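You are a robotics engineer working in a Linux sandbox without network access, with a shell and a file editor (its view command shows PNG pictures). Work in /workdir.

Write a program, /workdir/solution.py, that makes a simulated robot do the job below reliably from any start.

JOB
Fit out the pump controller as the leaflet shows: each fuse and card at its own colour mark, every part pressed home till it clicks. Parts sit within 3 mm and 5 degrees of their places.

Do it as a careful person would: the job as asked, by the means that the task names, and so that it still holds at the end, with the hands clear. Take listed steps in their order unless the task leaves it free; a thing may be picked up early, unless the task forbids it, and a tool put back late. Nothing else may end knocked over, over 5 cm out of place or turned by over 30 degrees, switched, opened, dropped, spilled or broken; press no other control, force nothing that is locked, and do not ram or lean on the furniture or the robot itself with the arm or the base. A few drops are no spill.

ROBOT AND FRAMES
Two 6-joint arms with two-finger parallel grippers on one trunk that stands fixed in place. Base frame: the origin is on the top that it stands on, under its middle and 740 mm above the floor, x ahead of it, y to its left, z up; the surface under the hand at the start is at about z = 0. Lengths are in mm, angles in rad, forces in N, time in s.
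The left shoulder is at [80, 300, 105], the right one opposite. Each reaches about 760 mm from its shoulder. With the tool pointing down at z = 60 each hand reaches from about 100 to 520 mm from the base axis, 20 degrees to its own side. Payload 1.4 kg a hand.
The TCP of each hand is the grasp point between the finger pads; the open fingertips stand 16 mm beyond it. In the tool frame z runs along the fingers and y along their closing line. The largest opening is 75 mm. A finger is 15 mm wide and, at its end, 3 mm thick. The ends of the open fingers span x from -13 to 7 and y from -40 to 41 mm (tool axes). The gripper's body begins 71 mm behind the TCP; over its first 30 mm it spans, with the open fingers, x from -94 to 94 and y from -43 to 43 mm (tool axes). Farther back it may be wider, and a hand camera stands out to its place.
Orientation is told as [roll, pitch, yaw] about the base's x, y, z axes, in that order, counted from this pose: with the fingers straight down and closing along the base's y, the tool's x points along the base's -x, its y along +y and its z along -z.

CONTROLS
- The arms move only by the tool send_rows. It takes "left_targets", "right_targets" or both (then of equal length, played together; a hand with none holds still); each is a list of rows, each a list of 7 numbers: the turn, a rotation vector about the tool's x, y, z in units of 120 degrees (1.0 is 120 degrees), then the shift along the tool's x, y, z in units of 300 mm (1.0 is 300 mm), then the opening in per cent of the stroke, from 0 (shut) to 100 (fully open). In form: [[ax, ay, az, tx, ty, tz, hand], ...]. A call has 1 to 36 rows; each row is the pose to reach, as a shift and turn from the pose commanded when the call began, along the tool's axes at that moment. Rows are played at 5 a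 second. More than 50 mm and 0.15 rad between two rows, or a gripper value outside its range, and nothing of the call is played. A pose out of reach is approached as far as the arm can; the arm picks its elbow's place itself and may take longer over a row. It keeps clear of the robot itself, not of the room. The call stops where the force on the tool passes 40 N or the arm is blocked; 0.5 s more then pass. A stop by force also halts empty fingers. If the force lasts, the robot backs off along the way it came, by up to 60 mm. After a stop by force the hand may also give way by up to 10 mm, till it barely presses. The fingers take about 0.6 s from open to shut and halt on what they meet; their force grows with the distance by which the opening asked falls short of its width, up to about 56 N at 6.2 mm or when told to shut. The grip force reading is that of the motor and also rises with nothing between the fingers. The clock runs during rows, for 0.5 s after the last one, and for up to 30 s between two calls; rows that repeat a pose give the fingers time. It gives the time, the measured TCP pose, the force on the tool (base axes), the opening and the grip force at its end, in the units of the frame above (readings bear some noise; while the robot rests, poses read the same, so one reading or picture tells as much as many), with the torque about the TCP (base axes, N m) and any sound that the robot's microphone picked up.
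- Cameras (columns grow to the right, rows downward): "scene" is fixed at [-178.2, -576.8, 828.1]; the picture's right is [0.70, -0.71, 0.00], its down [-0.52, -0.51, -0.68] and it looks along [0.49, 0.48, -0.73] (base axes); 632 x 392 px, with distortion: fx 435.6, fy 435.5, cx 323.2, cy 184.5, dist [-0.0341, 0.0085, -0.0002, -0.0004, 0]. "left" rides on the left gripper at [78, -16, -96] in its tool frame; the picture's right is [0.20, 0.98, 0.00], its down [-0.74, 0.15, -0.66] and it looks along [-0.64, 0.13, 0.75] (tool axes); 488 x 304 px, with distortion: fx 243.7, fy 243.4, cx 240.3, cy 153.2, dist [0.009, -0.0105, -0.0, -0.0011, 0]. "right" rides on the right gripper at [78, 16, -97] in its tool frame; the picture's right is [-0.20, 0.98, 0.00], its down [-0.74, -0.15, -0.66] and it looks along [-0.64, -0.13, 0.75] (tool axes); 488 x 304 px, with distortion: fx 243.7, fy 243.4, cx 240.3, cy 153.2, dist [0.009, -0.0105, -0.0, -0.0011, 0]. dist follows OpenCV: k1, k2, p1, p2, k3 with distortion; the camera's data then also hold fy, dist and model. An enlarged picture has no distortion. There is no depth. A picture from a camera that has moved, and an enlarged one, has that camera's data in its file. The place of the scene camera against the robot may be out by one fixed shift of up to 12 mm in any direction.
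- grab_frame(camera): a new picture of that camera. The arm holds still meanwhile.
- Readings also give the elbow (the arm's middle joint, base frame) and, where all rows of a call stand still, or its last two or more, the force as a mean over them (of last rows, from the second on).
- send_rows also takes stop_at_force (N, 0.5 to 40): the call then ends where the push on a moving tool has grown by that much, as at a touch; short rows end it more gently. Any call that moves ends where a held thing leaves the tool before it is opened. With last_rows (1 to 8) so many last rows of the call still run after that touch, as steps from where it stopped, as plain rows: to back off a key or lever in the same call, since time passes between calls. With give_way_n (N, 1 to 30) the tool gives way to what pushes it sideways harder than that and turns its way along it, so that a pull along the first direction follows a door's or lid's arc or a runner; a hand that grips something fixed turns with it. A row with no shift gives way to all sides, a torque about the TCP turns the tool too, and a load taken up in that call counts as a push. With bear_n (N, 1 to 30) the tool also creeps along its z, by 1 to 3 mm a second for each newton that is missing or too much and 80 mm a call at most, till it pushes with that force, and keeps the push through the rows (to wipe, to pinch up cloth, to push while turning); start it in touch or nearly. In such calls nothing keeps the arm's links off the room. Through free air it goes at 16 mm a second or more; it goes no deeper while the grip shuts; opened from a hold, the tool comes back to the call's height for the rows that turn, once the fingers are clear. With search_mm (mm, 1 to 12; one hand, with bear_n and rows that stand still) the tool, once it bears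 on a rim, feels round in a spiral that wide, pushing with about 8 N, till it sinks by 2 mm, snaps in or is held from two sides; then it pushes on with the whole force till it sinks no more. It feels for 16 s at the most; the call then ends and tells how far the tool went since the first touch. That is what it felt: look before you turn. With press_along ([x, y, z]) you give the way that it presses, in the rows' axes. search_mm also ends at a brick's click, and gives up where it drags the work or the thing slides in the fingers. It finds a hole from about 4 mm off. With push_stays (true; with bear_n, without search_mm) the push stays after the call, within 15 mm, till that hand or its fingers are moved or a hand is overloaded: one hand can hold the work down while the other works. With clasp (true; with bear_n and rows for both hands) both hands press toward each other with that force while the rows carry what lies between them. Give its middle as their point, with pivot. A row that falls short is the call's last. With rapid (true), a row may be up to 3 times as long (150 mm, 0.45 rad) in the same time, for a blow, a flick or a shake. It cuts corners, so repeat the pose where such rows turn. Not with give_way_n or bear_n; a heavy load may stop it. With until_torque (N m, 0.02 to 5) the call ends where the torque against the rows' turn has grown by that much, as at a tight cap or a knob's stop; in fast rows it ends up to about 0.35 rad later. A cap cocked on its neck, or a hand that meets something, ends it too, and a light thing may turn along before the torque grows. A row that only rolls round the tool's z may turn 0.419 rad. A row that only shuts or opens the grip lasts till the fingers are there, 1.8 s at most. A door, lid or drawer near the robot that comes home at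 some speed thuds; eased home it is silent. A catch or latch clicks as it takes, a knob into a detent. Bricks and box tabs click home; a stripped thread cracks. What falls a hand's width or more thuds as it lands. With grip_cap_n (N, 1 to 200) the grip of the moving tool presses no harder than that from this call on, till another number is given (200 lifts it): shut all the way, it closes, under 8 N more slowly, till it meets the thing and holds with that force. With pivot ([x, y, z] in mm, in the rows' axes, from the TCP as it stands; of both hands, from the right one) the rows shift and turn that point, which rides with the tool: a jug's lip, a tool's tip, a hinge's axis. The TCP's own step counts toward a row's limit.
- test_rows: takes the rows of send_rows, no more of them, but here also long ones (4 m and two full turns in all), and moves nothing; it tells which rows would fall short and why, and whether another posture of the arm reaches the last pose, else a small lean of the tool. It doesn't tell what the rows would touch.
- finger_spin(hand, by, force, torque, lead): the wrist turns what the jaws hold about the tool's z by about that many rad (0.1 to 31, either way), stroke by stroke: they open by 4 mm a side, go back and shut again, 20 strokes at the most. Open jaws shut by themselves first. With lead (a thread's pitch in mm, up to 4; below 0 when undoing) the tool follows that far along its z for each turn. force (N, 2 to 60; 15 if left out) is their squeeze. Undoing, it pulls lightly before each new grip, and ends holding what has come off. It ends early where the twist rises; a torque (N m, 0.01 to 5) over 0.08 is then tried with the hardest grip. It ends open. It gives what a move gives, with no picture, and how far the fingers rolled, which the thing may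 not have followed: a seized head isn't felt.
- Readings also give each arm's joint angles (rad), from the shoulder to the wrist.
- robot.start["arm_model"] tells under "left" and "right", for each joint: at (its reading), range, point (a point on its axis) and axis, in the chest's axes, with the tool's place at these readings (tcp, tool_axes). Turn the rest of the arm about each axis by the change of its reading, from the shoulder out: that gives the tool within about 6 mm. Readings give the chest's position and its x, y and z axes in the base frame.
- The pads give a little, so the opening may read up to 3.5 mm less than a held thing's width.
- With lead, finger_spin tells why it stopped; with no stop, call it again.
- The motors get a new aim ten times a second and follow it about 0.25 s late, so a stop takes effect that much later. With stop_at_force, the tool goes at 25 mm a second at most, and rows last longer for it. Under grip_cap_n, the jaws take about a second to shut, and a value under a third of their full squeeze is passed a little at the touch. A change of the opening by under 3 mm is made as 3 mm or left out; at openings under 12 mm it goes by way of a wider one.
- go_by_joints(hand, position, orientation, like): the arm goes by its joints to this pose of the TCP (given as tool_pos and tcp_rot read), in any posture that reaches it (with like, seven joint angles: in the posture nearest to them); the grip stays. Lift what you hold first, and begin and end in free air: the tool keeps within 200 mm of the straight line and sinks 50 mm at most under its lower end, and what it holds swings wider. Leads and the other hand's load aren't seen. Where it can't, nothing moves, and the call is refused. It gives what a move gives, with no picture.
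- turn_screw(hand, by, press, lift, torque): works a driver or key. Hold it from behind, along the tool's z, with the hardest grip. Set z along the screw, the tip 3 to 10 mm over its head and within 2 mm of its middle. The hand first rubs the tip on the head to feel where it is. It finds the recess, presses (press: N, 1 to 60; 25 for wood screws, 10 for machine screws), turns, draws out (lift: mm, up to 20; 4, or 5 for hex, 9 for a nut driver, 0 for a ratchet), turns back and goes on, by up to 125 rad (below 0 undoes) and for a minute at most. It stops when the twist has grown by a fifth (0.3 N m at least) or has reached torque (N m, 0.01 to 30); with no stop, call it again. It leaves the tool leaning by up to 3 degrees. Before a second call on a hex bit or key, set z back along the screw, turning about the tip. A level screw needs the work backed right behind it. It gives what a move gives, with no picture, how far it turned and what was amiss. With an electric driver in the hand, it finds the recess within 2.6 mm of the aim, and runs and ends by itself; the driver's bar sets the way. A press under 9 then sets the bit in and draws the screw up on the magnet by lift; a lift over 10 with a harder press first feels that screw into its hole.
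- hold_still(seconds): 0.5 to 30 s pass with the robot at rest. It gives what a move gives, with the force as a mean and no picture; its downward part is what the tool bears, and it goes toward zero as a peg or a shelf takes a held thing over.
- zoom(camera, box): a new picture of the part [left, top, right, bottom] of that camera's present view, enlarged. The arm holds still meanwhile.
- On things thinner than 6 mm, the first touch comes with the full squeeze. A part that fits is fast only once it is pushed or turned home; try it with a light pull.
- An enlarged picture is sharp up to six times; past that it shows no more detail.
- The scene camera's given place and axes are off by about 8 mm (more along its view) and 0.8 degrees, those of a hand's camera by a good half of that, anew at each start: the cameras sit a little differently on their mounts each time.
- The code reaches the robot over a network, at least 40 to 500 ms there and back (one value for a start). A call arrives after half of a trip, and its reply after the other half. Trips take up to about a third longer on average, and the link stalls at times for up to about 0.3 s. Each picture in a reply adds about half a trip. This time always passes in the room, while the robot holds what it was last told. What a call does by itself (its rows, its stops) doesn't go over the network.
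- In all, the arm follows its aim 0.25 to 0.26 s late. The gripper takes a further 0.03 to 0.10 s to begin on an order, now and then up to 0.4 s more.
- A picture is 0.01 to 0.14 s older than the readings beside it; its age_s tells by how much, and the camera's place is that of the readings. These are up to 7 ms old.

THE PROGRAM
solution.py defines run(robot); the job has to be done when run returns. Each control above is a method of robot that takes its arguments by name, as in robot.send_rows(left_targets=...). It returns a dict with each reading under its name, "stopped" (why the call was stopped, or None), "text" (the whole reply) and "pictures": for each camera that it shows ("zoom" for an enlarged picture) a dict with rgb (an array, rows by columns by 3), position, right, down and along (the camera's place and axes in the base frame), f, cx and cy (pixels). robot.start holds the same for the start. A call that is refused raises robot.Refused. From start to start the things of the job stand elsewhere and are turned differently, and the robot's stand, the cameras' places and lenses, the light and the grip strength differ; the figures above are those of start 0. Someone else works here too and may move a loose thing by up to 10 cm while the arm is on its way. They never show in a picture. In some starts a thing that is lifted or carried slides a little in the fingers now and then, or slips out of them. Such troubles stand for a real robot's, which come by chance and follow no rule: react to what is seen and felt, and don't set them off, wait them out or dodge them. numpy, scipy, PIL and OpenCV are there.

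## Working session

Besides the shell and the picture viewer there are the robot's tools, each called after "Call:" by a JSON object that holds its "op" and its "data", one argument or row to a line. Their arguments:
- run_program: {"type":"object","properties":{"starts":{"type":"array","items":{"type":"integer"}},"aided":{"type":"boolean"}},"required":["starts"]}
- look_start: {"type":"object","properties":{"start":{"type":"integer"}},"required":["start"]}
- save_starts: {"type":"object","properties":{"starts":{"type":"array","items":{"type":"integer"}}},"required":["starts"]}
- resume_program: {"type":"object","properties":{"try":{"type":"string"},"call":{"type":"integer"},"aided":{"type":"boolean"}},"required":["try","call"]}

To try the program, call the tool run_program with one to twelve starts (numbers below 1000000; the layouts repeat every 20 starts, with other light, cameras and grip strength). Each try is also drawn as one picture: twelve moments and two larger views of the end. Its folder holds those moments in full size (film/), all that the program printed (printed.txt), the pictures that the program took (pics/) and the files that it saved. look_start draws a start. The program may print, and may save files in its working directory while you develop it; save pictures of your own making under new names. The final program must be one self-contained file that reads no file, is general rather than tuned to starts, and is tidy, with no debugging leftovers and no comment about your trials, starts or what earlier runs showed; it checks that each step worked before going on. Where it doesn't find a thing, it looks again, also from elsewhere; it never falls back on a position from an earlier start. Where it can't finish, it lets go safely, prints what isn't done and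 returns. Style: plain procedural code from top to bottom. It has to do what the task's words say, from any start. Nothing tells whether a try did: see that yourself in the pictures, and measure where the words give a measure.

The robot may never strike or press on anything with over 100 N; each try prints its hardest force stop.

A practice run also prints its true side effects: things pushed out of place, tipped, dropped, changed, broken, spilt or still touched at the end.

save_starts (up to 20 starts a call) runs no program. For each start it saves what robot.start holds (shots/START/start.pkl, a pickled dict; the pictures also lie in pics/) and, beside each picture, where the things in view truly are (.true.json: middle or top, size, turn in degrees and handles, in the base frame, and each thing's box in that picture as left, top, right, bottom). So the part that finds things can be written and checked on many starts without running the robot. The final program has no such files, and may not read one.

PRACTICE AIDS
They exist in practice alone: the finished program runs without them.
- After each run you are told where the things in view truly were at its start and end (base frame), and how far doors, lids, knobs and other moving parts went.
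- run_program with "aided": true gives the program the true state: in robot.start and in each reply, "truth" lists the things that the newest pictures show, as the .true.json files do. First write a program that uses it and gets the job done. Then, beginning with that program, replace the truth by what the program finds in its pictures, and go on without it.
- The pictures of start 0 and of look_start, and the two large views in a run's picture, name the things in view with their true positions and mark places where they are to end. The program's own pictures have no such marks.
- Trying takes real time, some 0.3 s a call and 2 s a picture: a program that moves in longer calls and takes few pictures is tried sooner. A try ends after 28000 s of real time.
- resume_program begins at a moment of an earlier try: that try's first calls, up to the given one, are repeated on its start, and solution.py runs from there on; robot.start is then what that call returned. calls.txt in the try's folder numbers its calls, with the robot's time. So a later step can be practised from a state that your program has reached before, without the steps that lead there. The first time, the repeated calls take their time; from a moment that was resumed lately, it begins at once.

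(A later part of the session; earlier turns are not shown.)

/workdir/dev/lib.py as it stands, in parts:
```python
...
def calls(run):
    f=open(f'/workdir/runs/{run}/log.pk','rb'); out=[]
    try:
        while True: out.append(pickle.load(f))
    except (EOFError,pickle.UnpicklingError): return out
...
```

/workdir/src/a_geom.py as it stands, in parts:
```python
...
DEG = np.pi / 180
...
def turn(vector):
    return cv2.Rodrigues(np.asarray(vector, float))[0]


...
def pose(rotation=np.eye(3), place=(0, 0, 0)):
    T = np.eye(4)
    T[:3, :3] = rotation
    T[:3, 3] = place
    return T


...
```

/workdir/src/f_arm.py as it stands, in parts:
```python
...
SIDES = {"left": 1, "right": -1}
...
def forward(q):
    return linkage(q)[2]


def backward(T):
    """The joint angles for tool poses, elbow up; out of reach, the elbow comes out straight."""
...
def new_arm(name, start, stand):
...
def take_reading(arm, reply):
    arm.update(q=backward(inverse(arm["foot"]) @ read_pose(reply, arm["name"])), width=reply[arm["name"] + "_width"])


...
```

View /workdir/v/s.png

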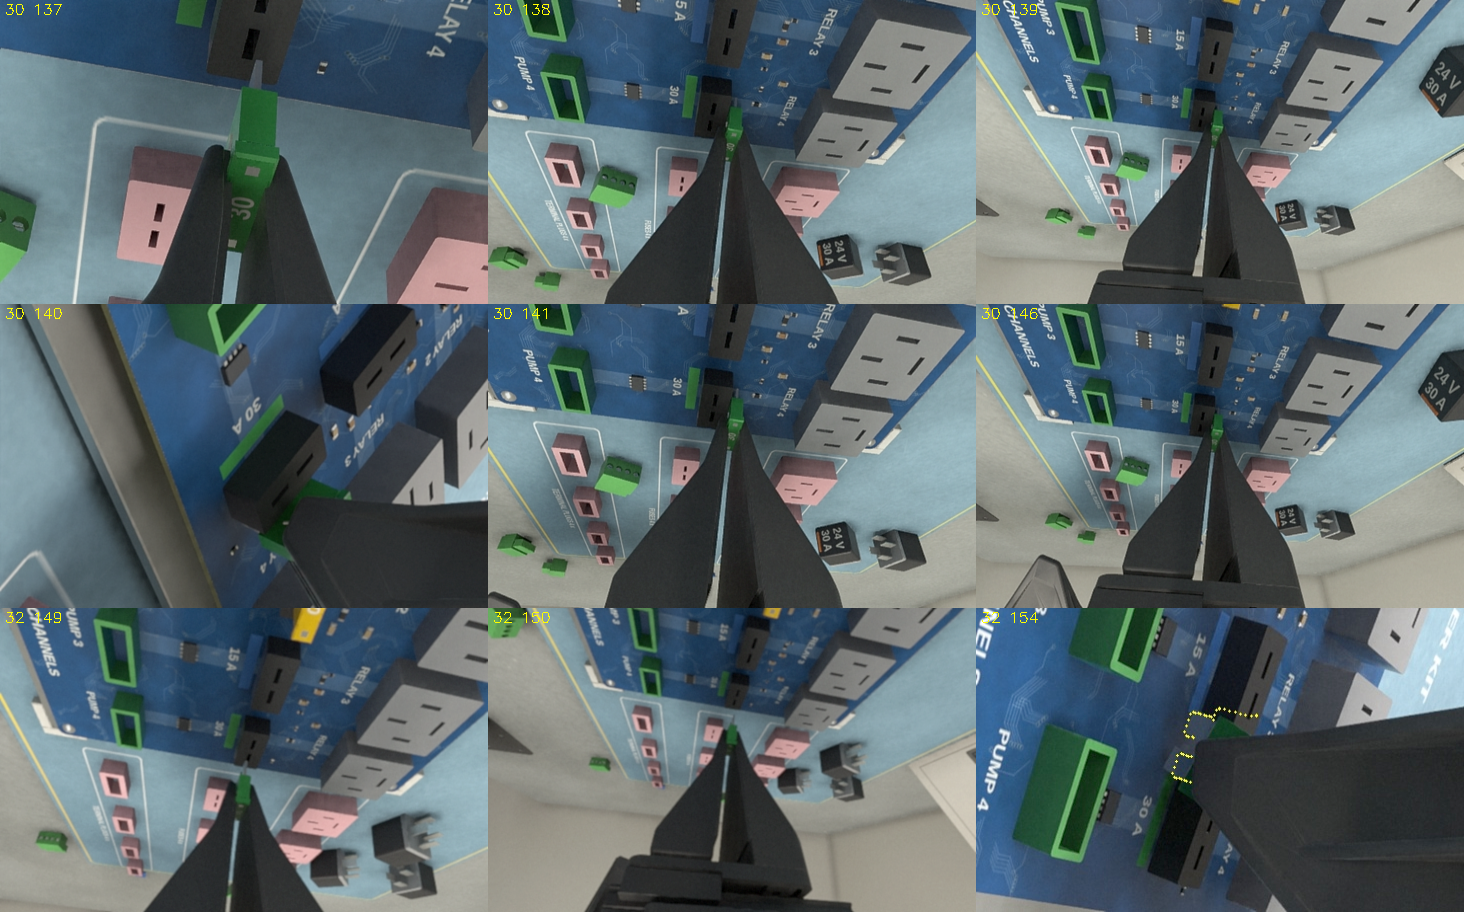

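```bash
cd /workdir/dev; cat > jq.py <<'EOF'
exec(open('lib.py').read())
run,t0,t1=sys.argv[1],float(sys.argv[2]),float(sys.argv[3])
C=calls(run); arms={n:new_arm(n,C[0],np.eye(4)) for n in SIDES}
for name,a,r in C[1:]:
    if name!='send_rows': continue
    h='left' if 'left_targets' in a else 'right'; arm=arms[h]; rows=np.array(a[h+'_targets']); q0=arm['q']
    T=np.array([pose(turn(x[:3]*120*DEG),x[3:6]*300) for x in rows]); path=backward(forward(q0)@T)
    for e in arms.values(): take_reading(e,r)
    if t0<r['time_s']<t1:
        print(r['time_s'],h[0],len(rows),'want',path[-1],(arm['foot']@forward(q0)@T[-1])[:3,3].round(),'got',arm['q'],r[h+'_tool_pos'],r[h+'_contact_force'],r[h+'_width'],r.get('heard') or '',[r[x][:90] for x in r if 'reach' in x] or '',(r['stopped'] or '')[:70])
EOF
python jq.py 029_start130 818 837; echo; python jq.py 029_start130 876 890; echo; python jq.py 029_start132 784 804; echo; python jq.py 029_start132 628 637; echo;  python jq.py 029_start135 410 462
```

```text
822.7 l 17 want [-1.01 -0.57  0.25  1.63  0.18  0.57] [ 327. -134.   85.] got [-1.01 -0.58  0.27  1.61  0.18  0.57] [326.9, -134.0, 83.4] [-1.2, 2.5, 0.2] 3.9   
826.7 l 10 want [-1.02 -0.36  0.19  1.78  0.15  0.57] [ 306. -101.    2.] got [-1.01 -0.45  0.13  1.65  0.16  0.58] [332.9, -140.8, 57.5] [1.8, -2.3, 12.5] 3.9   
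829.2 l 9 want [-1.02 -0.35  0.19  1.78  0.15  0.57] [ 305. -100.   -3.] got [-1.02 -0.56  0.39  1.51  0.15  0.58] [326.6, -136.9, 45.7] [0.8, 0.5, 24.0] 3.9   
832.7 r 9 want [-0.2  -2.18  2.35  0.92 -0.83  0.18] [ 246. -206.  100.] got [-0.2  -2.18  2.34  0.93 -0.83  0.17] [246.0, -208.0, 100.6] [1.8, -2.4, 1.1] 0.0   
834.1 l 6 want [-1.02 -0.46  0.11  1.71  0.15  0.57] [ 326. -134.   64.] got [-1.02 -0.56  0.39  1.51  0.15  0.58] [326.9, -136.5, 45.8] [1.0, -1.8, 22.0] 3.9  ['row 1 (row 1: joint 4 at its end (1 is at the shoulder); short by 26.0 mm and 0.0 rad)'] 
835.9 l 6 want [-1.02 -0.46  0.11  1.71  0.15  0.57] [ 326. -134.   64.] got [-1.02 -0.56  0.38  1.52  0.15  0.58] [327.2, -136.4, 47.1] [1.3, -1.6, 23.8] 3.9  ['row 1 (row 1: joint 4 at its end (1 is at the shoulder); short by 23.0 mm and 0.0 rad)'] 

876.8 l 5 want [-1.02 -0.68  0.52  1.4   0.11  0.58] [ 336. -140.   71.] got [-1.02 -0.66  0.52  1.41  0.12  0.58] [332.9, -136.5, 59.2] [-0.1, -0.9, 0.8] 3.9   
879.2 l 4 want [-1.02 -0.63  0.41  1.5   0.12  0.58] [ 333. -136.   75.] got [-1.02 -0.64  0.41  1.5   0.12  0.58] [333.1, -135.5, 75.1] [4.4, -5.7, 3.2] 3.9   
883.1 l 11 want [-1.02 -0.38  0.19  1.78  0.15  0.57] [ 306. -103.    8.] got [-1.02 -0.47  0.13  1.68  0.14  0.58] [328.7, -137.3, 65.4] [-1.4, 2.3, 13.4] 3.9   
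885.4 l 8 want [-1.02 -0.36  0.19  1.78  0.15  0.57] [ 305. -102.    2.] got [-1.02 -0.59  0.35  1.52  0.14  0.59] [331.8, -140.6, 68.2] [-1.7, 2.5, -0.4] 3.9   stopped in row 8 (left hand): the arm was blocked; the commanded pose 
888.9 r 10 want [ 0.74 -2.76  2.48  0.87  0.21  1.4 ] [ 215. -147.  133.] got [ 0.75 -2.75  2.47  0.87  0.22  1.41] [216.0, -147.2, 132.9] [1.0, -2.7, -1.9] 0.0   

788.5 l 15 want [-1.06 -0.57  0.28  1.41  0.19  0.44] [ 320. -187.   86.] got [-1.06 -0.58  0.31  1.39  0.19  0.44] [320.5, -188.2, 84.7] [-4.2, 6.7, -1.9] 4.2   
793.3 l 14 want [-1.07 -0.34  0.19  1.73  0.13  0.44] [ 285. -121.  -11.] got [-1.07 -0.46  0.15  1.55  0.16  0.44] [309.8, -174.1, 54.8] [1.6, -2.3, 12.8] 4.2   
795.8 l 10 want [-1.07 -0.33  0.19  1.72  0.13  0.44] [ 285. -122.  -17.] got [-1.08 -0.59  0.4   1.37  0.16  0.45] [311.3, -179.5, 57.8] [0.2, -0.1, 0.0] 4.2   stopped in row 10 (left hand): the arm was blocked; the commanded pose
799.1 r 10 want [-0.   -2.91  2.5   1.03 -0.42  1.  ] [ 211. -198.  126.] got [-0.02 -2.91  2.49  1.04 -0.44  0.98] [211.1, -200.1, 126.1] [-0.5, 0.3, 3.3] 0.0   
801.7 l 6 want [-1.08 -0.46  0.16  1.56  0.13  0.44] [ 310. -171.   53.] got [-1.08 -0.48  0.18  1.53  0.14  0.44] [309.1, -175.5, 57.9] [1.7, -1.3, 5.2] 4.2   
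803.5 l 6 want [-1.08 -0.46  0.16  1.56  0.13  0.44] [ 310. -171.   53.] got [-1.08 -0.45  0.13  1.59  0.14  0.43] [307.6, -170.5, 57.9] [-1.1, 1.2, 4.9] 4.2   

628.2 l 13 want [ 0.3  -2.    1.85  1.38 -0.   -0.  ] [249. 359. 142.] got [ 0.3  -2.    1.86  1.37  0.01 -0.  ] [250.8, 357.4, 140.1] [-0.2, -1.5, -1.0] 0.0   
629.8 r 5 want [ 0.74 -1.21  1.46  1.29 -0.02 -0.81] [326. -94.  48.] got [ 0.75 -1.21  1.45  1.3  -0.02 -0.81] [325.9, -93.9, 51.0] [0.7, 0.8, 3.5] 4.2   
631.4 r 5 want [ 0.75 -1.2   1.47  1.28 -0.03 -0.8 ] [323. -94.  42.] got [ 0.75 -1.22  1.46  1.29 -0.02 -0.81] [325.6, -93.7, 49.9] [1.2, 1.9, 8.2] 4.2   
633.0 r 5 want [ 0.75 -1.2   1.48  1.27 -0.03 -0.81] [322. -94.  39.] got [ 0.75 -1.22  1.47  1.28 -0.02 -0.81] [325.2, -93.6, 48.8] [-0.1, -0.6, 10.9] 4.2   
634.7 r 5 want [ 0.75 -1.2   1.48  1.27 -0.03 -0.81] [321. -94.  38.] got [ 0.75 -1.21  1.47  1.27 -0.02 -0.81] [326.0, -93.9, 45.5] [0.6, 1.0, 1.8] 4.2 snap  stopped in row 5 (right hand): the force on the tool passed its limit 
635.7 r 5 want [ 0.75 -1.2   1.5   1.24 -0.01 -0.81] [326. -93.  36.] got [ 0.75 -1.21  1.47  1.27 -0.01 -0.81] [325.4, -93.3, 45.7] [0.3, 0.0, -0.2] 4.2   stopped in row 2 (right hand): the force on the tool changed by as muc
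636.7 r 2 want [ 0.75 -1.21  1.47  1.27 -0.01 -0.81] [325. -93.  46.] got [ 0.75 -1.21  1.47  1.28 -0.02 -0.81] [325.8, -93.3, 45.9] [-0.7, 0.0, -0.2] 10.1   

411.1 l 5 want [-0.96 -1.15  1.37  1.35 -0.    0.62] [277.  38.  51.] got [-0.95 -1.17  1.35  1.37 -0.01  0.63] [279.2, 38.4, 60.8] [-1.0, 0.5, 5.3] 21.4   
412.8 l 5 want [-0.95 -1.15  1.36  1.35  0.01  0.62] [277.  38.  51.] got [-0.96 -1.17  1.35  1.37 -0.01  0.63] [278.4, 38.1, 60.1] [0.3, -1.1, 11.3] 21.4   
414.4 l 5 want [-0.95 -1.15  1.37  1.35  0.01  0.63] [276.  38.  50.] got [-0.96 -1.17  1.36  1.36 -0.01  0.63] [278.3, 38.0, 59.0] [0.4, -1.1, 15.8] 21.4   
416.0 l 5 want [-0.95 -1.15  1.37  1.35  0.01  0.63] [276.  38.  49.] got [-0.96 -1.16  1.36  1.36 -0.01  0.63] [278.1, 37.8, 57.9] [-0.1, 1.4, 19.0] 21.1 snap  
417.6 l 5 want [-0.95 -1.15  1.37  1.35  0.    0.63] [277.  38.  52.] got [-0.96 -1.16  1.36  1.36 -0.01  0.63] [278.0, 37.8, 57.6] [-0.2, 0.0, 22.3] 21.1   
419.3 l 5 want [-0.96 -1.23  1.3   1.42 -0.06  0.63] [286.  39.  97.] got [-0.96 -1.17  1.36  1.36 -0.01  0.62] [278.7, 38.1, 59.5] [2.1, -1.9, 5.2] 21.1   
420.9 l 5 want [-0.96 -1.18  1.34  1.38 -0.01  0.63] [279.  38.  67.] got [-0.95 -1.17  1.35  1.37 -0.01  0.63] [279.1, 38.6, 60.9] [0.2, -0.8, 1.5] 21.1 pop  
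422.5 l 5 want [-0.95 -1.17  1.36  1.36 -0.01  0.63] [279.  39.  58.] got [-0.95 -1.17  1.35  1.37 -0.01  0.63] [279.1, 38.5, 60.7] [0.3, -1.5, 1.9] 21.1   
424.2 l 5 want [-0.95 -1.15  1.36  1.36  0.    0.63] [277.  38.  53.] got [-0.96 -1.17  1.35  1.37 -0.01  0.63] [278.6, 38.0, 60.3] [1.9, -2.3, 7.9] 21.1   
425.8 l 5 want [-0.96 -1.15  1.37  1.35  0.01  0.63] [276.  38.  50.] got [-0.96 -1.17  1.36  1.36 -0.01  0.63] [277.7, 37.6, 59.5] [2.2, -1.3, 11.9] 21.1   
427.4 l 5 want [-0.96 -1.15  1.37  1.35  0.01  0.63] [275.  37.  49.] got [-0.96 -1.17  1.36  1.36 -0.01  0.63] [277.8, 37.7, 59.0] [1.3, -1.0, 16.9] 21.1   
429.1 l 5 want [-0.96 -1.15  1.38  1.34  0.01  0.63] [275.  38.  49.] got [-0.95 -1.17  1.36  1.36 -0.    0.63] [277.9, 37.7, 57.7] [-0.3, 1.0, 19.8] 21.1 snap  
430.7 l 5 want [-0.95 -1.15  1.37  1.35  0.01  0.63] [276.  38.  52.] got [-0.96 -1.16  1.36  1.36 -0.    0.63] [277.6, 37.5, 57.3] [-0.2, 0.2, 21.8] 21.1   
432.3 l 5 want [-0.96 -1.23  1.3   1.42 -0.06  0.63] [286.  39.  96.] got [-0.96 -1.17  1.35  1.37 -0.01  0.63] [278.5, 37.8, 60.4] [0.3, 0.5, 4.4] 21.1 pop  
433.9 l 5 want [-0.96 -1.18  1.34  1.38 -0.02  0.63] [279.  37.  69.] got [-0.96 -1.17  1.36  1.36 -0.01  0.63] [278.7, 38.0, 60.8] [1.0, -1.5, 0.8] 21.1   
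436.0 l 2 want [-0.96 -1.17  1.36  1.36 -0.01  0.63] [279.  38.  61.] got [-0.96 -1.17  1.36  1.36 -0.01  0.63] [278.7, 38.0, 60.9] [0.5, 0.2, 0.5] 27.1   
437.9 l 6 want [-0.95 -1.19  1.2   1.54 -0.01  0.63] [279.  39. 106.] got [-0.95 -1.18  1.21  1.53 -0.01  0.63] [279.2, 39.0, 101.1] [-1.5, 4.0, -2.5] 27.1   
441.5 l 10 want [-1.01 -1.35  1.43  1.47 -0.02  1.62] [278.  39. 105.] got [-1.01 -1.34  1.41  1.48 -0.01  1.62] [278.0, 37.6, 106.2] [1.5, -1.6, 0.1] 0.0   
443.0 l 3 want [-1.01 -1.35  1.48  1.42 -0.02  1.62] [279.  39.  91.] got [-1.01 -1.35  1.48  1.42 -0.02  1.62] [277.6, 39.3, 91.9] [1.0, -0.7, 0.4] 0.0   
444.2 l 3 want [-1.01 -1.34  1.5   1.39 -0.02  1.62] [278.  39.  85.] got [-1.01 -1.35  1.5   1.39 -0.02  1.62] [278.4, 38.3, 87.2] [-0.3, -0.2, 0.7] 0.0   
445.5 l 3 want [-1.01 -1.34  1.51  1.38 -0.02  1.62] [278.  39.  81.] got [-1.02 -1.34  1.51  1.37 -0.03  1.61] [277.7, 38.9, 78.2] [-2.8, 3.7, -2.4] 0.0   
446.7 l 3 want [-1.01 -1.34  1.51  1.37 -0.02  1.62] [278.  39.  79.] got [-1.02 -1.34  1.51  1.37 -0.02  1.61] [278.7, 38.7, 78.3] [0.2, -1.0, 0.5] 0.0   
448.4 l 5 want [-1.02 -1.33  1.53  1.35 -0.02  1.61] [279.  39.  74.] got [-1.01 -1.34  1.52  1.37 -0.02  1.61] [278.9, 38.7, 78.1] [0.6, -1.3, 3.8] 0.0   
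450.0 l 5 want [-1.01 -1.32  1.53  1.37 -0.    1.61] [273.  41.  69.] got [-1.01 -1.34  1.52  1.36 -0.02  1.62] [278.4, 38.8, 77.6] [0.0, -1.4, 5.5] 0.0   
451.6 l 5 want [-1.01 -1.32  1.54  1.36  0.    1.61] [272.  42.  66.] got [-1.01 -1.34  1.52  1.36 -0.01  1.62] [277.5, 38.9, 76.9] [-0.5, 0.1, 10.4] 0.0   
453.2 l 5 want [-1.01 -1.32  1.54  1.36  0.01  1.61] [271.  42.  66.] got [-1.01 -1.34  1.53  1.36 -0.01  1.61] [277.2, 38.8, 76.0] [0.4, 0.1, 14.6] 0.0   
454.9 l 5 want [-1.01 -1.32  1.54  1.36  0.01  1.61] [271.  42.  65.] got [-1.01 -1.34  1.52  1.36 -0.01  1.61] [277.0, 38.9, 74.6] [-0.1, -0.2, 18.9] 0.0 snap  
456.5 l 5 want [-1.01 -1.32  1.53  1.36  0.    1.61] [273.  41.  68.] got [-1.01 -1.33  1.53  1.36 -0.01  1.62] [275.9, 39.0, 73.7] [-0.4, 0.7, 21.4] 0.0   
458.3 l 6 want [-1.03 -1.41  1.48  1.34 -0.11  1.62] [297.  28. 119.] got [-1.01 -1.34  1.52  1.36 -0.02  1.61] [278.8, 39.5, 76.3] [-1.2, 0.1, 4.7] 0.0   
459.9 l 5 want [-1.01 -1.35  1.5   1.37 -0.03  1.62] [283.  39.  86.] got [-1.01 -1.34  1.52  1.36 -0.02  1.62] [279.3, 39.5, 77.0] [-1.2, 0.5, 0.6] 0.0   
```

```bash
cd /workdir; wc -l src/*.py; cat src/h_move.py
```

```text
    63 src/a_geom.py
    88 src/b_kit.py
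   274 src/c_vision.py
    77 src/d_parts.py
   277 src/e_find.py
   148 src/f_arm.py
   198 src/g_space.py
   115 src/h_move.py
   328 src/i_look.py
   101 src/j_grasp.py
   184 src/k_survey.py
   207 src/l_plan.py
   271 src/m_work.py
   186 src/n_seat.py
    79 src/z_main.py
  2596 total
# ---------------------------------------------------------------- moving

def other_arm(job, arm):
    return job["arms"]["right" if arm["name"] == "left" else "left"]


def send(job, arm, steps, opening=None, **options):
    """Play poses that are given in the tool's present axes. A part that has left the fingers counts as lost.

    A snap tells that the part at hand has clicked home, a pop that it has come out again."""
    if opening is not None:
        arm["opening"] = float(np.clip(opening, 0, FULL_OPENING))
    steps = np.array(steps)
    rows = np.c_[turn_vector(steps) / (120 * DEG), steps[:, :3, 3] / 300, np.full(len(steps), arm["opening"] * 100 / FULL_OPENING)]
    try:
        reply = job["robot"].send_rows(**{arm["name"] + "_targets": rows.tolist()}, **options)
    except job["robot"].Refused as refusal:
        note("REFUSED", refusal)
        return dict(stopped=str(refusal))
    for each in job["arms"].values():
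        take_reading(each, reply)
        if each["part"] is not None and each["width"] < 0.3:
            note("LOST", each["part"]["name"], tool_pose(each)[:3, 3])
            each["part"].update(T=None, place=apply(tool_pose(each) @ each["in_hand"], each["part"]["model"]["middle"]))
            each["part"] = None
    for sound in re.findall("snap|pop", reply.get("heard") or ""):
        job["at_hand"]["latched"] = sound == "snap"
    return dict(reply, stopped=reply["stopped"] or "would meet" in reply["text"])


def set_fingers(job, arm, opening):
    send(job, arm, [np.eye(4)] * 2, opening)


def follow(job, arm, path, opening=None, pace=1.0):
    """Run through closely spaced postures, easing in and out. True if it was stopped."""
    poses = forward(path)
    steps = inverse(poses[:-1]) @ poses[1:]
    cost = np.maximum(np.linalg.norm(steps[:, :3, 3], axis=1) / 44, np.linalg.norm(turn_vector(steps), axis=1) / 0.132) / pace
    clock = np.r_[0, np.cumsum(cost + 1e-6)]
    strides = np.r_[0.5, np.ones(int(np.ceil(max(clock[-1] - 1.3, 0)))), 0.55, 0.25]
    moments = np.cumsum(strides) * clock[-1] / strides.sum()
    poses = forward(np.stack([np.interp(moments, clock, angles) for angles in path.T], 1))
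    origin = forward(arm["q"])
    for chunk in np.array_split(poses, (len(poses) - 1) // 36 + 1):
        reply = send(job, arm, inverse(origin) @ chunk, opening)
        origin = chunk[-1]
        if reply["stopped"]:
            return True
    return False


def travel(job, arm, goal, opening=None):
    """Go to a posture over everything on the bench; the other arm makes way if it has to."""
    other = other_arm(job, arm)
    for attempt in range(3):
        path = None if attempt and other["part"] is None else route(arm, other, goal)
        if path is None:
            if other["part"] is None:
                park(job, other, goal) or park(job, other)
            path = route(arm, other, goal)
        if path is None:
            return False
        if not follow(job, arm, path, opening) and np.abs(arm["q"] - goal).max() < 0.1:
            return True
    return False


def park(job, arm, wanted=None):
    """Tuck an arm in, clear of a posture that the other arm wants to take."""
    other = other_arm(job, arm)
    for goal in parking_places(arm):
        if wanted is not None and arms_gap(other, np.array([wanted, raised(other, wanted)]), arm, goal).min() < 9:
            continue
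        if np.abs(goal - arm["q"]).max() < 0.05:
            return True
        path = route(arm, other, goal)
        if path is not None:
            return not follow(job, arm, path)
    return False


def line(start, end, count):
    step = inverse(start) @ end
    spin, tip = turn_vector(step), apply(step, TIP) - TIP
    return np.array([nudge(start, np.r_[spin, tip] * share, TIP) for share in np.linspace(0, 1, count)])


def glide(job, arm, T, opening=None, pace=0.3):
    """Move the fingertips straight to a pose."""
    path = np.array([posture(arm, step) for step in line(tool_pose(arm), T, 7)])
    return follow(job, arm, np.clip(path, LOWEST - 0.012, HIGHEST + 0.012), opening, pace)


def creep(job, arm, goal, backs):
    """Come to a pose along the tool's axis in short glides, each of which mends the last. False if something is in the way."""
    for back in backs + (0, 0):
        if glide(job, arm, goal @ shift(0, 0, -back)):
            return False
        miss = departure(goal, tool_pose(arm), TIP)[3:]
        if back == 0 and np.abs(miss).max() < 1.3:
            break
    note("crept", miss)
    return np.linalg.norm(miss) < 3.5


def rise(job, arm, height):
    """Go straight up, or inward too where the arm is at full stretch. False if something holds the hand back."""
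    goal = shift(0, 0, height) @ tool_pose(arm)
    inward = unit((arm["base"] - goal)[:3, 3] * (1, 1, 0))
    goal = next((T for T in (shift(inward * mm) @ goal for mm in range(0, 60, 3)) if joint_room(posture(arm, T)) > 0), goal)
    for _ in range(2):
        if not glide(job, arm, goal, pace=0.25):
            break
    return goal[2, 3] - tool_pose(arm)[2, 3] < 5 + height / 4
```

```bash
cd /workdir; cat src/n_seat.py
```

```text
# ---------------------------------------------------------------- pressing home

STIFFNESS, FLEX = np.array([80, 80, 80, 10, 10, 10]), 0.05
PUSHES = 0, 4, 9, 14, 19, 25, 31
ASIDES = (0, 0), (0, 0), (1.1, 0), (-1.1, 0), (0, 1.1), (0, -1.1)


def pin_tips(model):
    """The outermost tips of a part's pins, in its own frame."""
    pins = model["lo"][:, 2] < -1
    low, high = model["lo"][pins].min(0), model["hi"][pins].max(0)
    return np.array([(x, y, low[2]) for x in (low[0], high[0]) for y in (low[1], high[1])])


def call_watcher(job, arm):
    """Bring the other arm to where its camera sees the held part's pins from the side. True if it is there."""
    watcher, part = other_arm(job, arm), arm["part"]
    model, T, tool = part["model"], part_pose(job, part), tool_pose(arm)
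    things = [(KIT, np.eye(4)), (hand_mask(round(arm["width"]), 1.0), tool), (LINK_MASKS[3], tool), (LINK_MASKS[4], tool)] + other_parts(job, part)
    own = unit((T[:3, 3] - apply(tool, arm["mount"][:3, 3])) * (1, 1, 0))
    cost = 3 * (SIGHT_LINES @ own) ** 2 - 1.5 * SIGHT_LINES[:, 2] - 7 * shown_shares(things, model, T, model["skin"])
    ways = np.array([arm["q"], posture(arm, shift(0, 0, 45) @ tool), posture(arm, shift(0, 0, -25) @ tool)])
    tried = 0
    for _, q, way in viewpoints(job, T[:3, 3], {watcher["name"]: cost})[:60]:
        hidden = np.linalg.norm(balls(arm, arm["q"])[:12] - T[:3, 3] + way * np.arange(60, 201, 20)[:, None, None], axis=2) < BALL_RADII[:12] + 10
        if tried < 3 and not hidden.any() and path_gap(arm, dict(watcher, q=q, width=0, opening=0), ways).min() > min(8, path_gap(arm, dict(watcher, q=tucked(0)), ways).min() - 0.1):
            tried += 1
            if travel(job, watcher, q, 0):
                note("watcher", way, way @ own)
                return True
    return False


def watch(job, arm, missed):
    """Mend the held part's pose by the other hand's picture of it and its socket; after a miss it may be farther off."""
    part = arm["part"]
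    model, T = part["model"], part_pose(job, part)
    view = photograph(job, other_arm(job, arm), T[:3, 3], span_of(model) + 30, [part])
    doubt = arm["hand_doubt"] + doubt_of(0.4, 0.6)
    fit = follow_part(view, model, T, doubt, doubt_of(5, 3)) if missed else track(view, model, T, doubt)
    snap("watch", view, model, fit["seen"])
    note("watched", view["fixed"], fit["support"], fit["colour"], fit["count"], departure(T, fit["T"], pin_tips(model).mean(0)) / ([DEG] * 3 + [1] * 3))
    if view["fixed"] and outlined(fit):
        arm["in_hand"] = inverse(tool_pose(arm)) @ fit["T"]


def land(job, arm, target):
    """Bring the held part down to a pose from just above, again and again till a picture shows its pins closely enough there."""
    tips = pin_tips(arm["part"]["model"])
    for count in range(10):
        now = tool_pose(arm) @ arm["in_hand"]
        step = departure(now, target, tips.mean(0))
        aim = nudge(now, step * (1 if count == 0 or np.linalg.norm(step[3:]) > 2 else 0.65), tips.mean(0)) @ inverse(arm["in_hand"])
        path = [tool_pose(arm) @ pose(place=tool_pose(arm)[2, :3] * max(0, 5 + step[5]))] + [shift(0, 0, height) @ aim for height in (6, 5, 3, 1.3, 0)]
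        if send(job, arm, inverse(forward(arm["q"])) @ forward(np.array([posture(arm, T) for T in path])))["stopped"] or arm["part"] is None:
            return False
        for slack in (0.7, 0):
            if not slack:
                glance(job, arm, target[:3, 3], 110)
            miss = apply(tool_pose(arm) @ arm["in_hand"], tips) - apply(target, tips)
            note("land", slack, miss.mean(0), np.linalg.norm(miss[:, :2], axis=1).max())
            if np.linalg.norm(miss[:, :2], axis=1).max() > 0.55 + 0.06 * count + slack or miss[:, 2].mean() > 1.8 + slack:
                break
        else:
            break
    return True


def press(job, arm, point, level, rim):
    """Press a point of the tool straight down to a level, harder and harder till the part at hand clicks, and take the load off.

    Each joint's aim is set beyond it by what it yields under the force, so that the tool neither tilts nor drifts. It gives up
    early if the point stays over the rim's height. Returns how high over the level the point is left."""
    joints, axes, T = linkage(arm["q"])
    yields = np.cross(axes, joints - apply(T, point))[:, 2] / 1000 / STIFFNESS
    start, aim, part = tool_pose(arm), arm["q"], job["at_hand"]
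    first = apply(start, point)[2] - level

    def height(force):
        return apply(tool_pose(arm, arm["q"] - FLEX * force * yields), point)[2] - level

    def aim_at(goal):
        nonlocal aim
        aims = np.linspace(aim, goal, max(5, int(np.abs(goal - aim).max() / 0.015)))
        reply, aim = send(job, arm, inverse(forward(aim)) @ forward(np.r_[aims[1:], aims[-1:]])), goal
        note("aimed", reply.get(arm["name"] + "_contact_force"), np.kron(np.eye(2), start[:3, :3]) @ departure(start, tool_pose(arm), point) / ([DEG] * 3 + [1] * 3))
        return not reply["stopped"]

    low = first
    for force in PUSHES:
        ahead = posture(arm, shift(0, 0, max(low - 4, -1) - first) @ start)
        going = aim_at(ahead + force * yields)
        low = height(force)
        note("stage", force, low)
        if not going or part["latched"] or force > 15 and low > rim:
            break
    if going and aim_at(ahead + (force + 3 * bool(part["latched"])) * yields) and aim_at(ahead + 3 * yields):
        aim_at(arm["q"])
    else:
        send(job, arm, [shift(-start[2, :3] * depth) for depth in (2, 4, 6, 8, 10)], stop_at_force=2)
    return height(0)


def seat_error(job, arm, part, seat):
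    """A part's departure from its seat as a hand's camera shows it, or None if it does not show there."""
    model = part["model"]
    view = photograph(job, arm, apply(seat, model["middle"]), span_of(model) + 30, [part])
    fit = follow_part(view, model, seat @ shift(0, 0, 0.5), np.diag(np.square([2 * DEG, 2 * DEG, DEG, 0.4, 0.4, 2])), doubt_of(4, 3))
    note("seated?", part["name"], fit["support"], fit["colour"], departure(seat, fit["T"], np.zeros(3)) / ([DEG] * 3 + [1] * 3))
    return departure(seat, fit["T"], np.zeros(3)) if made_out(fit) else None


def insert(job, part, step):
    """Press the held part into its socket and let go of it. False if it is still held, or lost."""
    arm, seat, model = step["arm"], step["seat"], part["model"]
    length = -model["lo"][:, 2].min()
    if not travel(job, arm, posture(arm, shift(0, 0, length + 18) @ seat @ inverse(arm["in_hand"]))):
        note("no way to the seat")
        return False
    glance(job, arm, seat[:3, 3], 130)
    for attempt, aside in enumerate(ASIDES):
        planned = arm["in_hand"]
        if not look_in_hand(job, arm, 1) or gap(planned, arm["in_hand"])[1] > 12:
            return False
        for above in (12, 5):
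            glide(job, arm, shift(0, 0, length + above) @ seat @ inverse(arm["in_hand"]))
        glance(job, arm, seat[:3, 3], 110)
        if arm["part"] is part and call_watcher(job, arm) and arm["part"] is part:
            watch(job, arm, attempt > 0)
        if arm["part"] is None or not land(job, arm, shift(*aside, length - 0.3) @ seat):
            return False
        park(job, other_arm(job, arm))
        part["latched"] = False
        height = press(job, arm, arm["in_hand"][:3, 3], seat[2, 3], length - 2)
        if not part["latched"] and height < length - 3:
            height = press(job, arm, arm["in_hand"][:3, 3], seat[2, 3], length - 2)
        note("PUSH", part["name"], attempt, part["latched"], height, departure(seat, tool_pose(arm) @ arm["in_hand"], np.zeros(3)) / ([DEG] * 3 + [1] * 3), aside)
        if arm["part"] is None:
            return False
        if part["latched"] or height < length - 3 and look_in_hand(job, arm, 2) and stands_in(model, part_pose(job, part), seat):
            let_go(job, arm, LET_GO_BY)
            error = seat_error(job, arm, part, seat)
            part["home"] = part["latched"] and error is not None and error[5] < 2.6
            part["T"] = seat if part["home"] or error is None else nudge(seat, error, np.zeros(3))
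            return True
        for _ in range(3):
            height = (tool_pose(arm) @ arm["in_hand"])[2, 3] - seat[2, 3]
            if height < length + 4:
                rise(job, arm, length + 9 - height)
    return False


def stands_in(model, T, seat):
    """Whether a part with this pose has its pins in a socket."""
    errors = [departure(seat @ twin, T, np.zeros(3)) for twin in model["twins"]]
    return any(np.linalg.norm(error[:3]) < 9 * DEG and np.linalg.norm(error[3:5]) < 2 and error[5] < -model["lo"][:, 2].min() - 1.5 for error in errors)


def press_top(job, part, seat):
    """Press a part that stands in its socket home with the shut fingertips."""
    top = apply(seat, part["model"]["hi"][:, 2].max() * EZ)
    leans = [(0, 0)] + [(lean, way) for lean in (15, 28) for way in range(0, 360, 45)]
    tools = np.array([pose(turn(lean * DEG * turn(way * DEG * EZ) @ EX) @ turn(yaw * DEG * EZ) @ DOWN, top) @ shift(-1.5, 0, -16)
                      for lean, way in leans for yaw in range(0, 360, 30)])
    room = elbow_room(surroundings(job, part, top), shift(0, 0, -1) @ tools, np.zeros(len(tools)), np.zeros(len(tools)))
    costs = {name: reach_costs(arm, tools, shift(0, 0, 30) @ tools, 0) + 20 * (1 + tools[:, 2, 2]) + ROOM_COST[room] for name, arm in job["arms"].items()}
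    arm = job["arms"][min(costs, key=lambda name: costs[name].min())]
    tool = tools[costs[arm["name"]].argmin()]
    park(job, other_arm(job, arm))
    if not np.isfinite(costs[arm["name"]].min()) or not travel(job, arm, posture(arm, shift(0, 0, 30) @ tool), 0):
        return
    glance(job, arm, top, 130)
    for above in (14, 8, 4, 2):
        glide(job, arm, shift(0, 0, above + max(part["T"][2, 3] - seat[2, 3], 0)) @ tool)
    point = apply(inverse(tool), top)
    was_latched, part["latched"] = part["latched"], None
    press(job, arm, point, top[2], np.inf)
    height = apply(tool_pose(arm), point) - top
    rise(job, arm, 50)
    error = seat_error(job, arm, part, seat)
    note("pressed top", part["latched"], height)
    if part["latched"] is None:
        part["latched"] = was_latched
    down = part["tries"] > 3 and height[2] < 1.5 and np.linalg.norm(height[:2]) < 5
    part["home"] = error is not None and (part["latched"] and error[5] < 2.6 or down and error[5] < 1.5)
    part["T"] = seat if part["home"] or error is None else nudge(seat, error, np.zeros(3))
```

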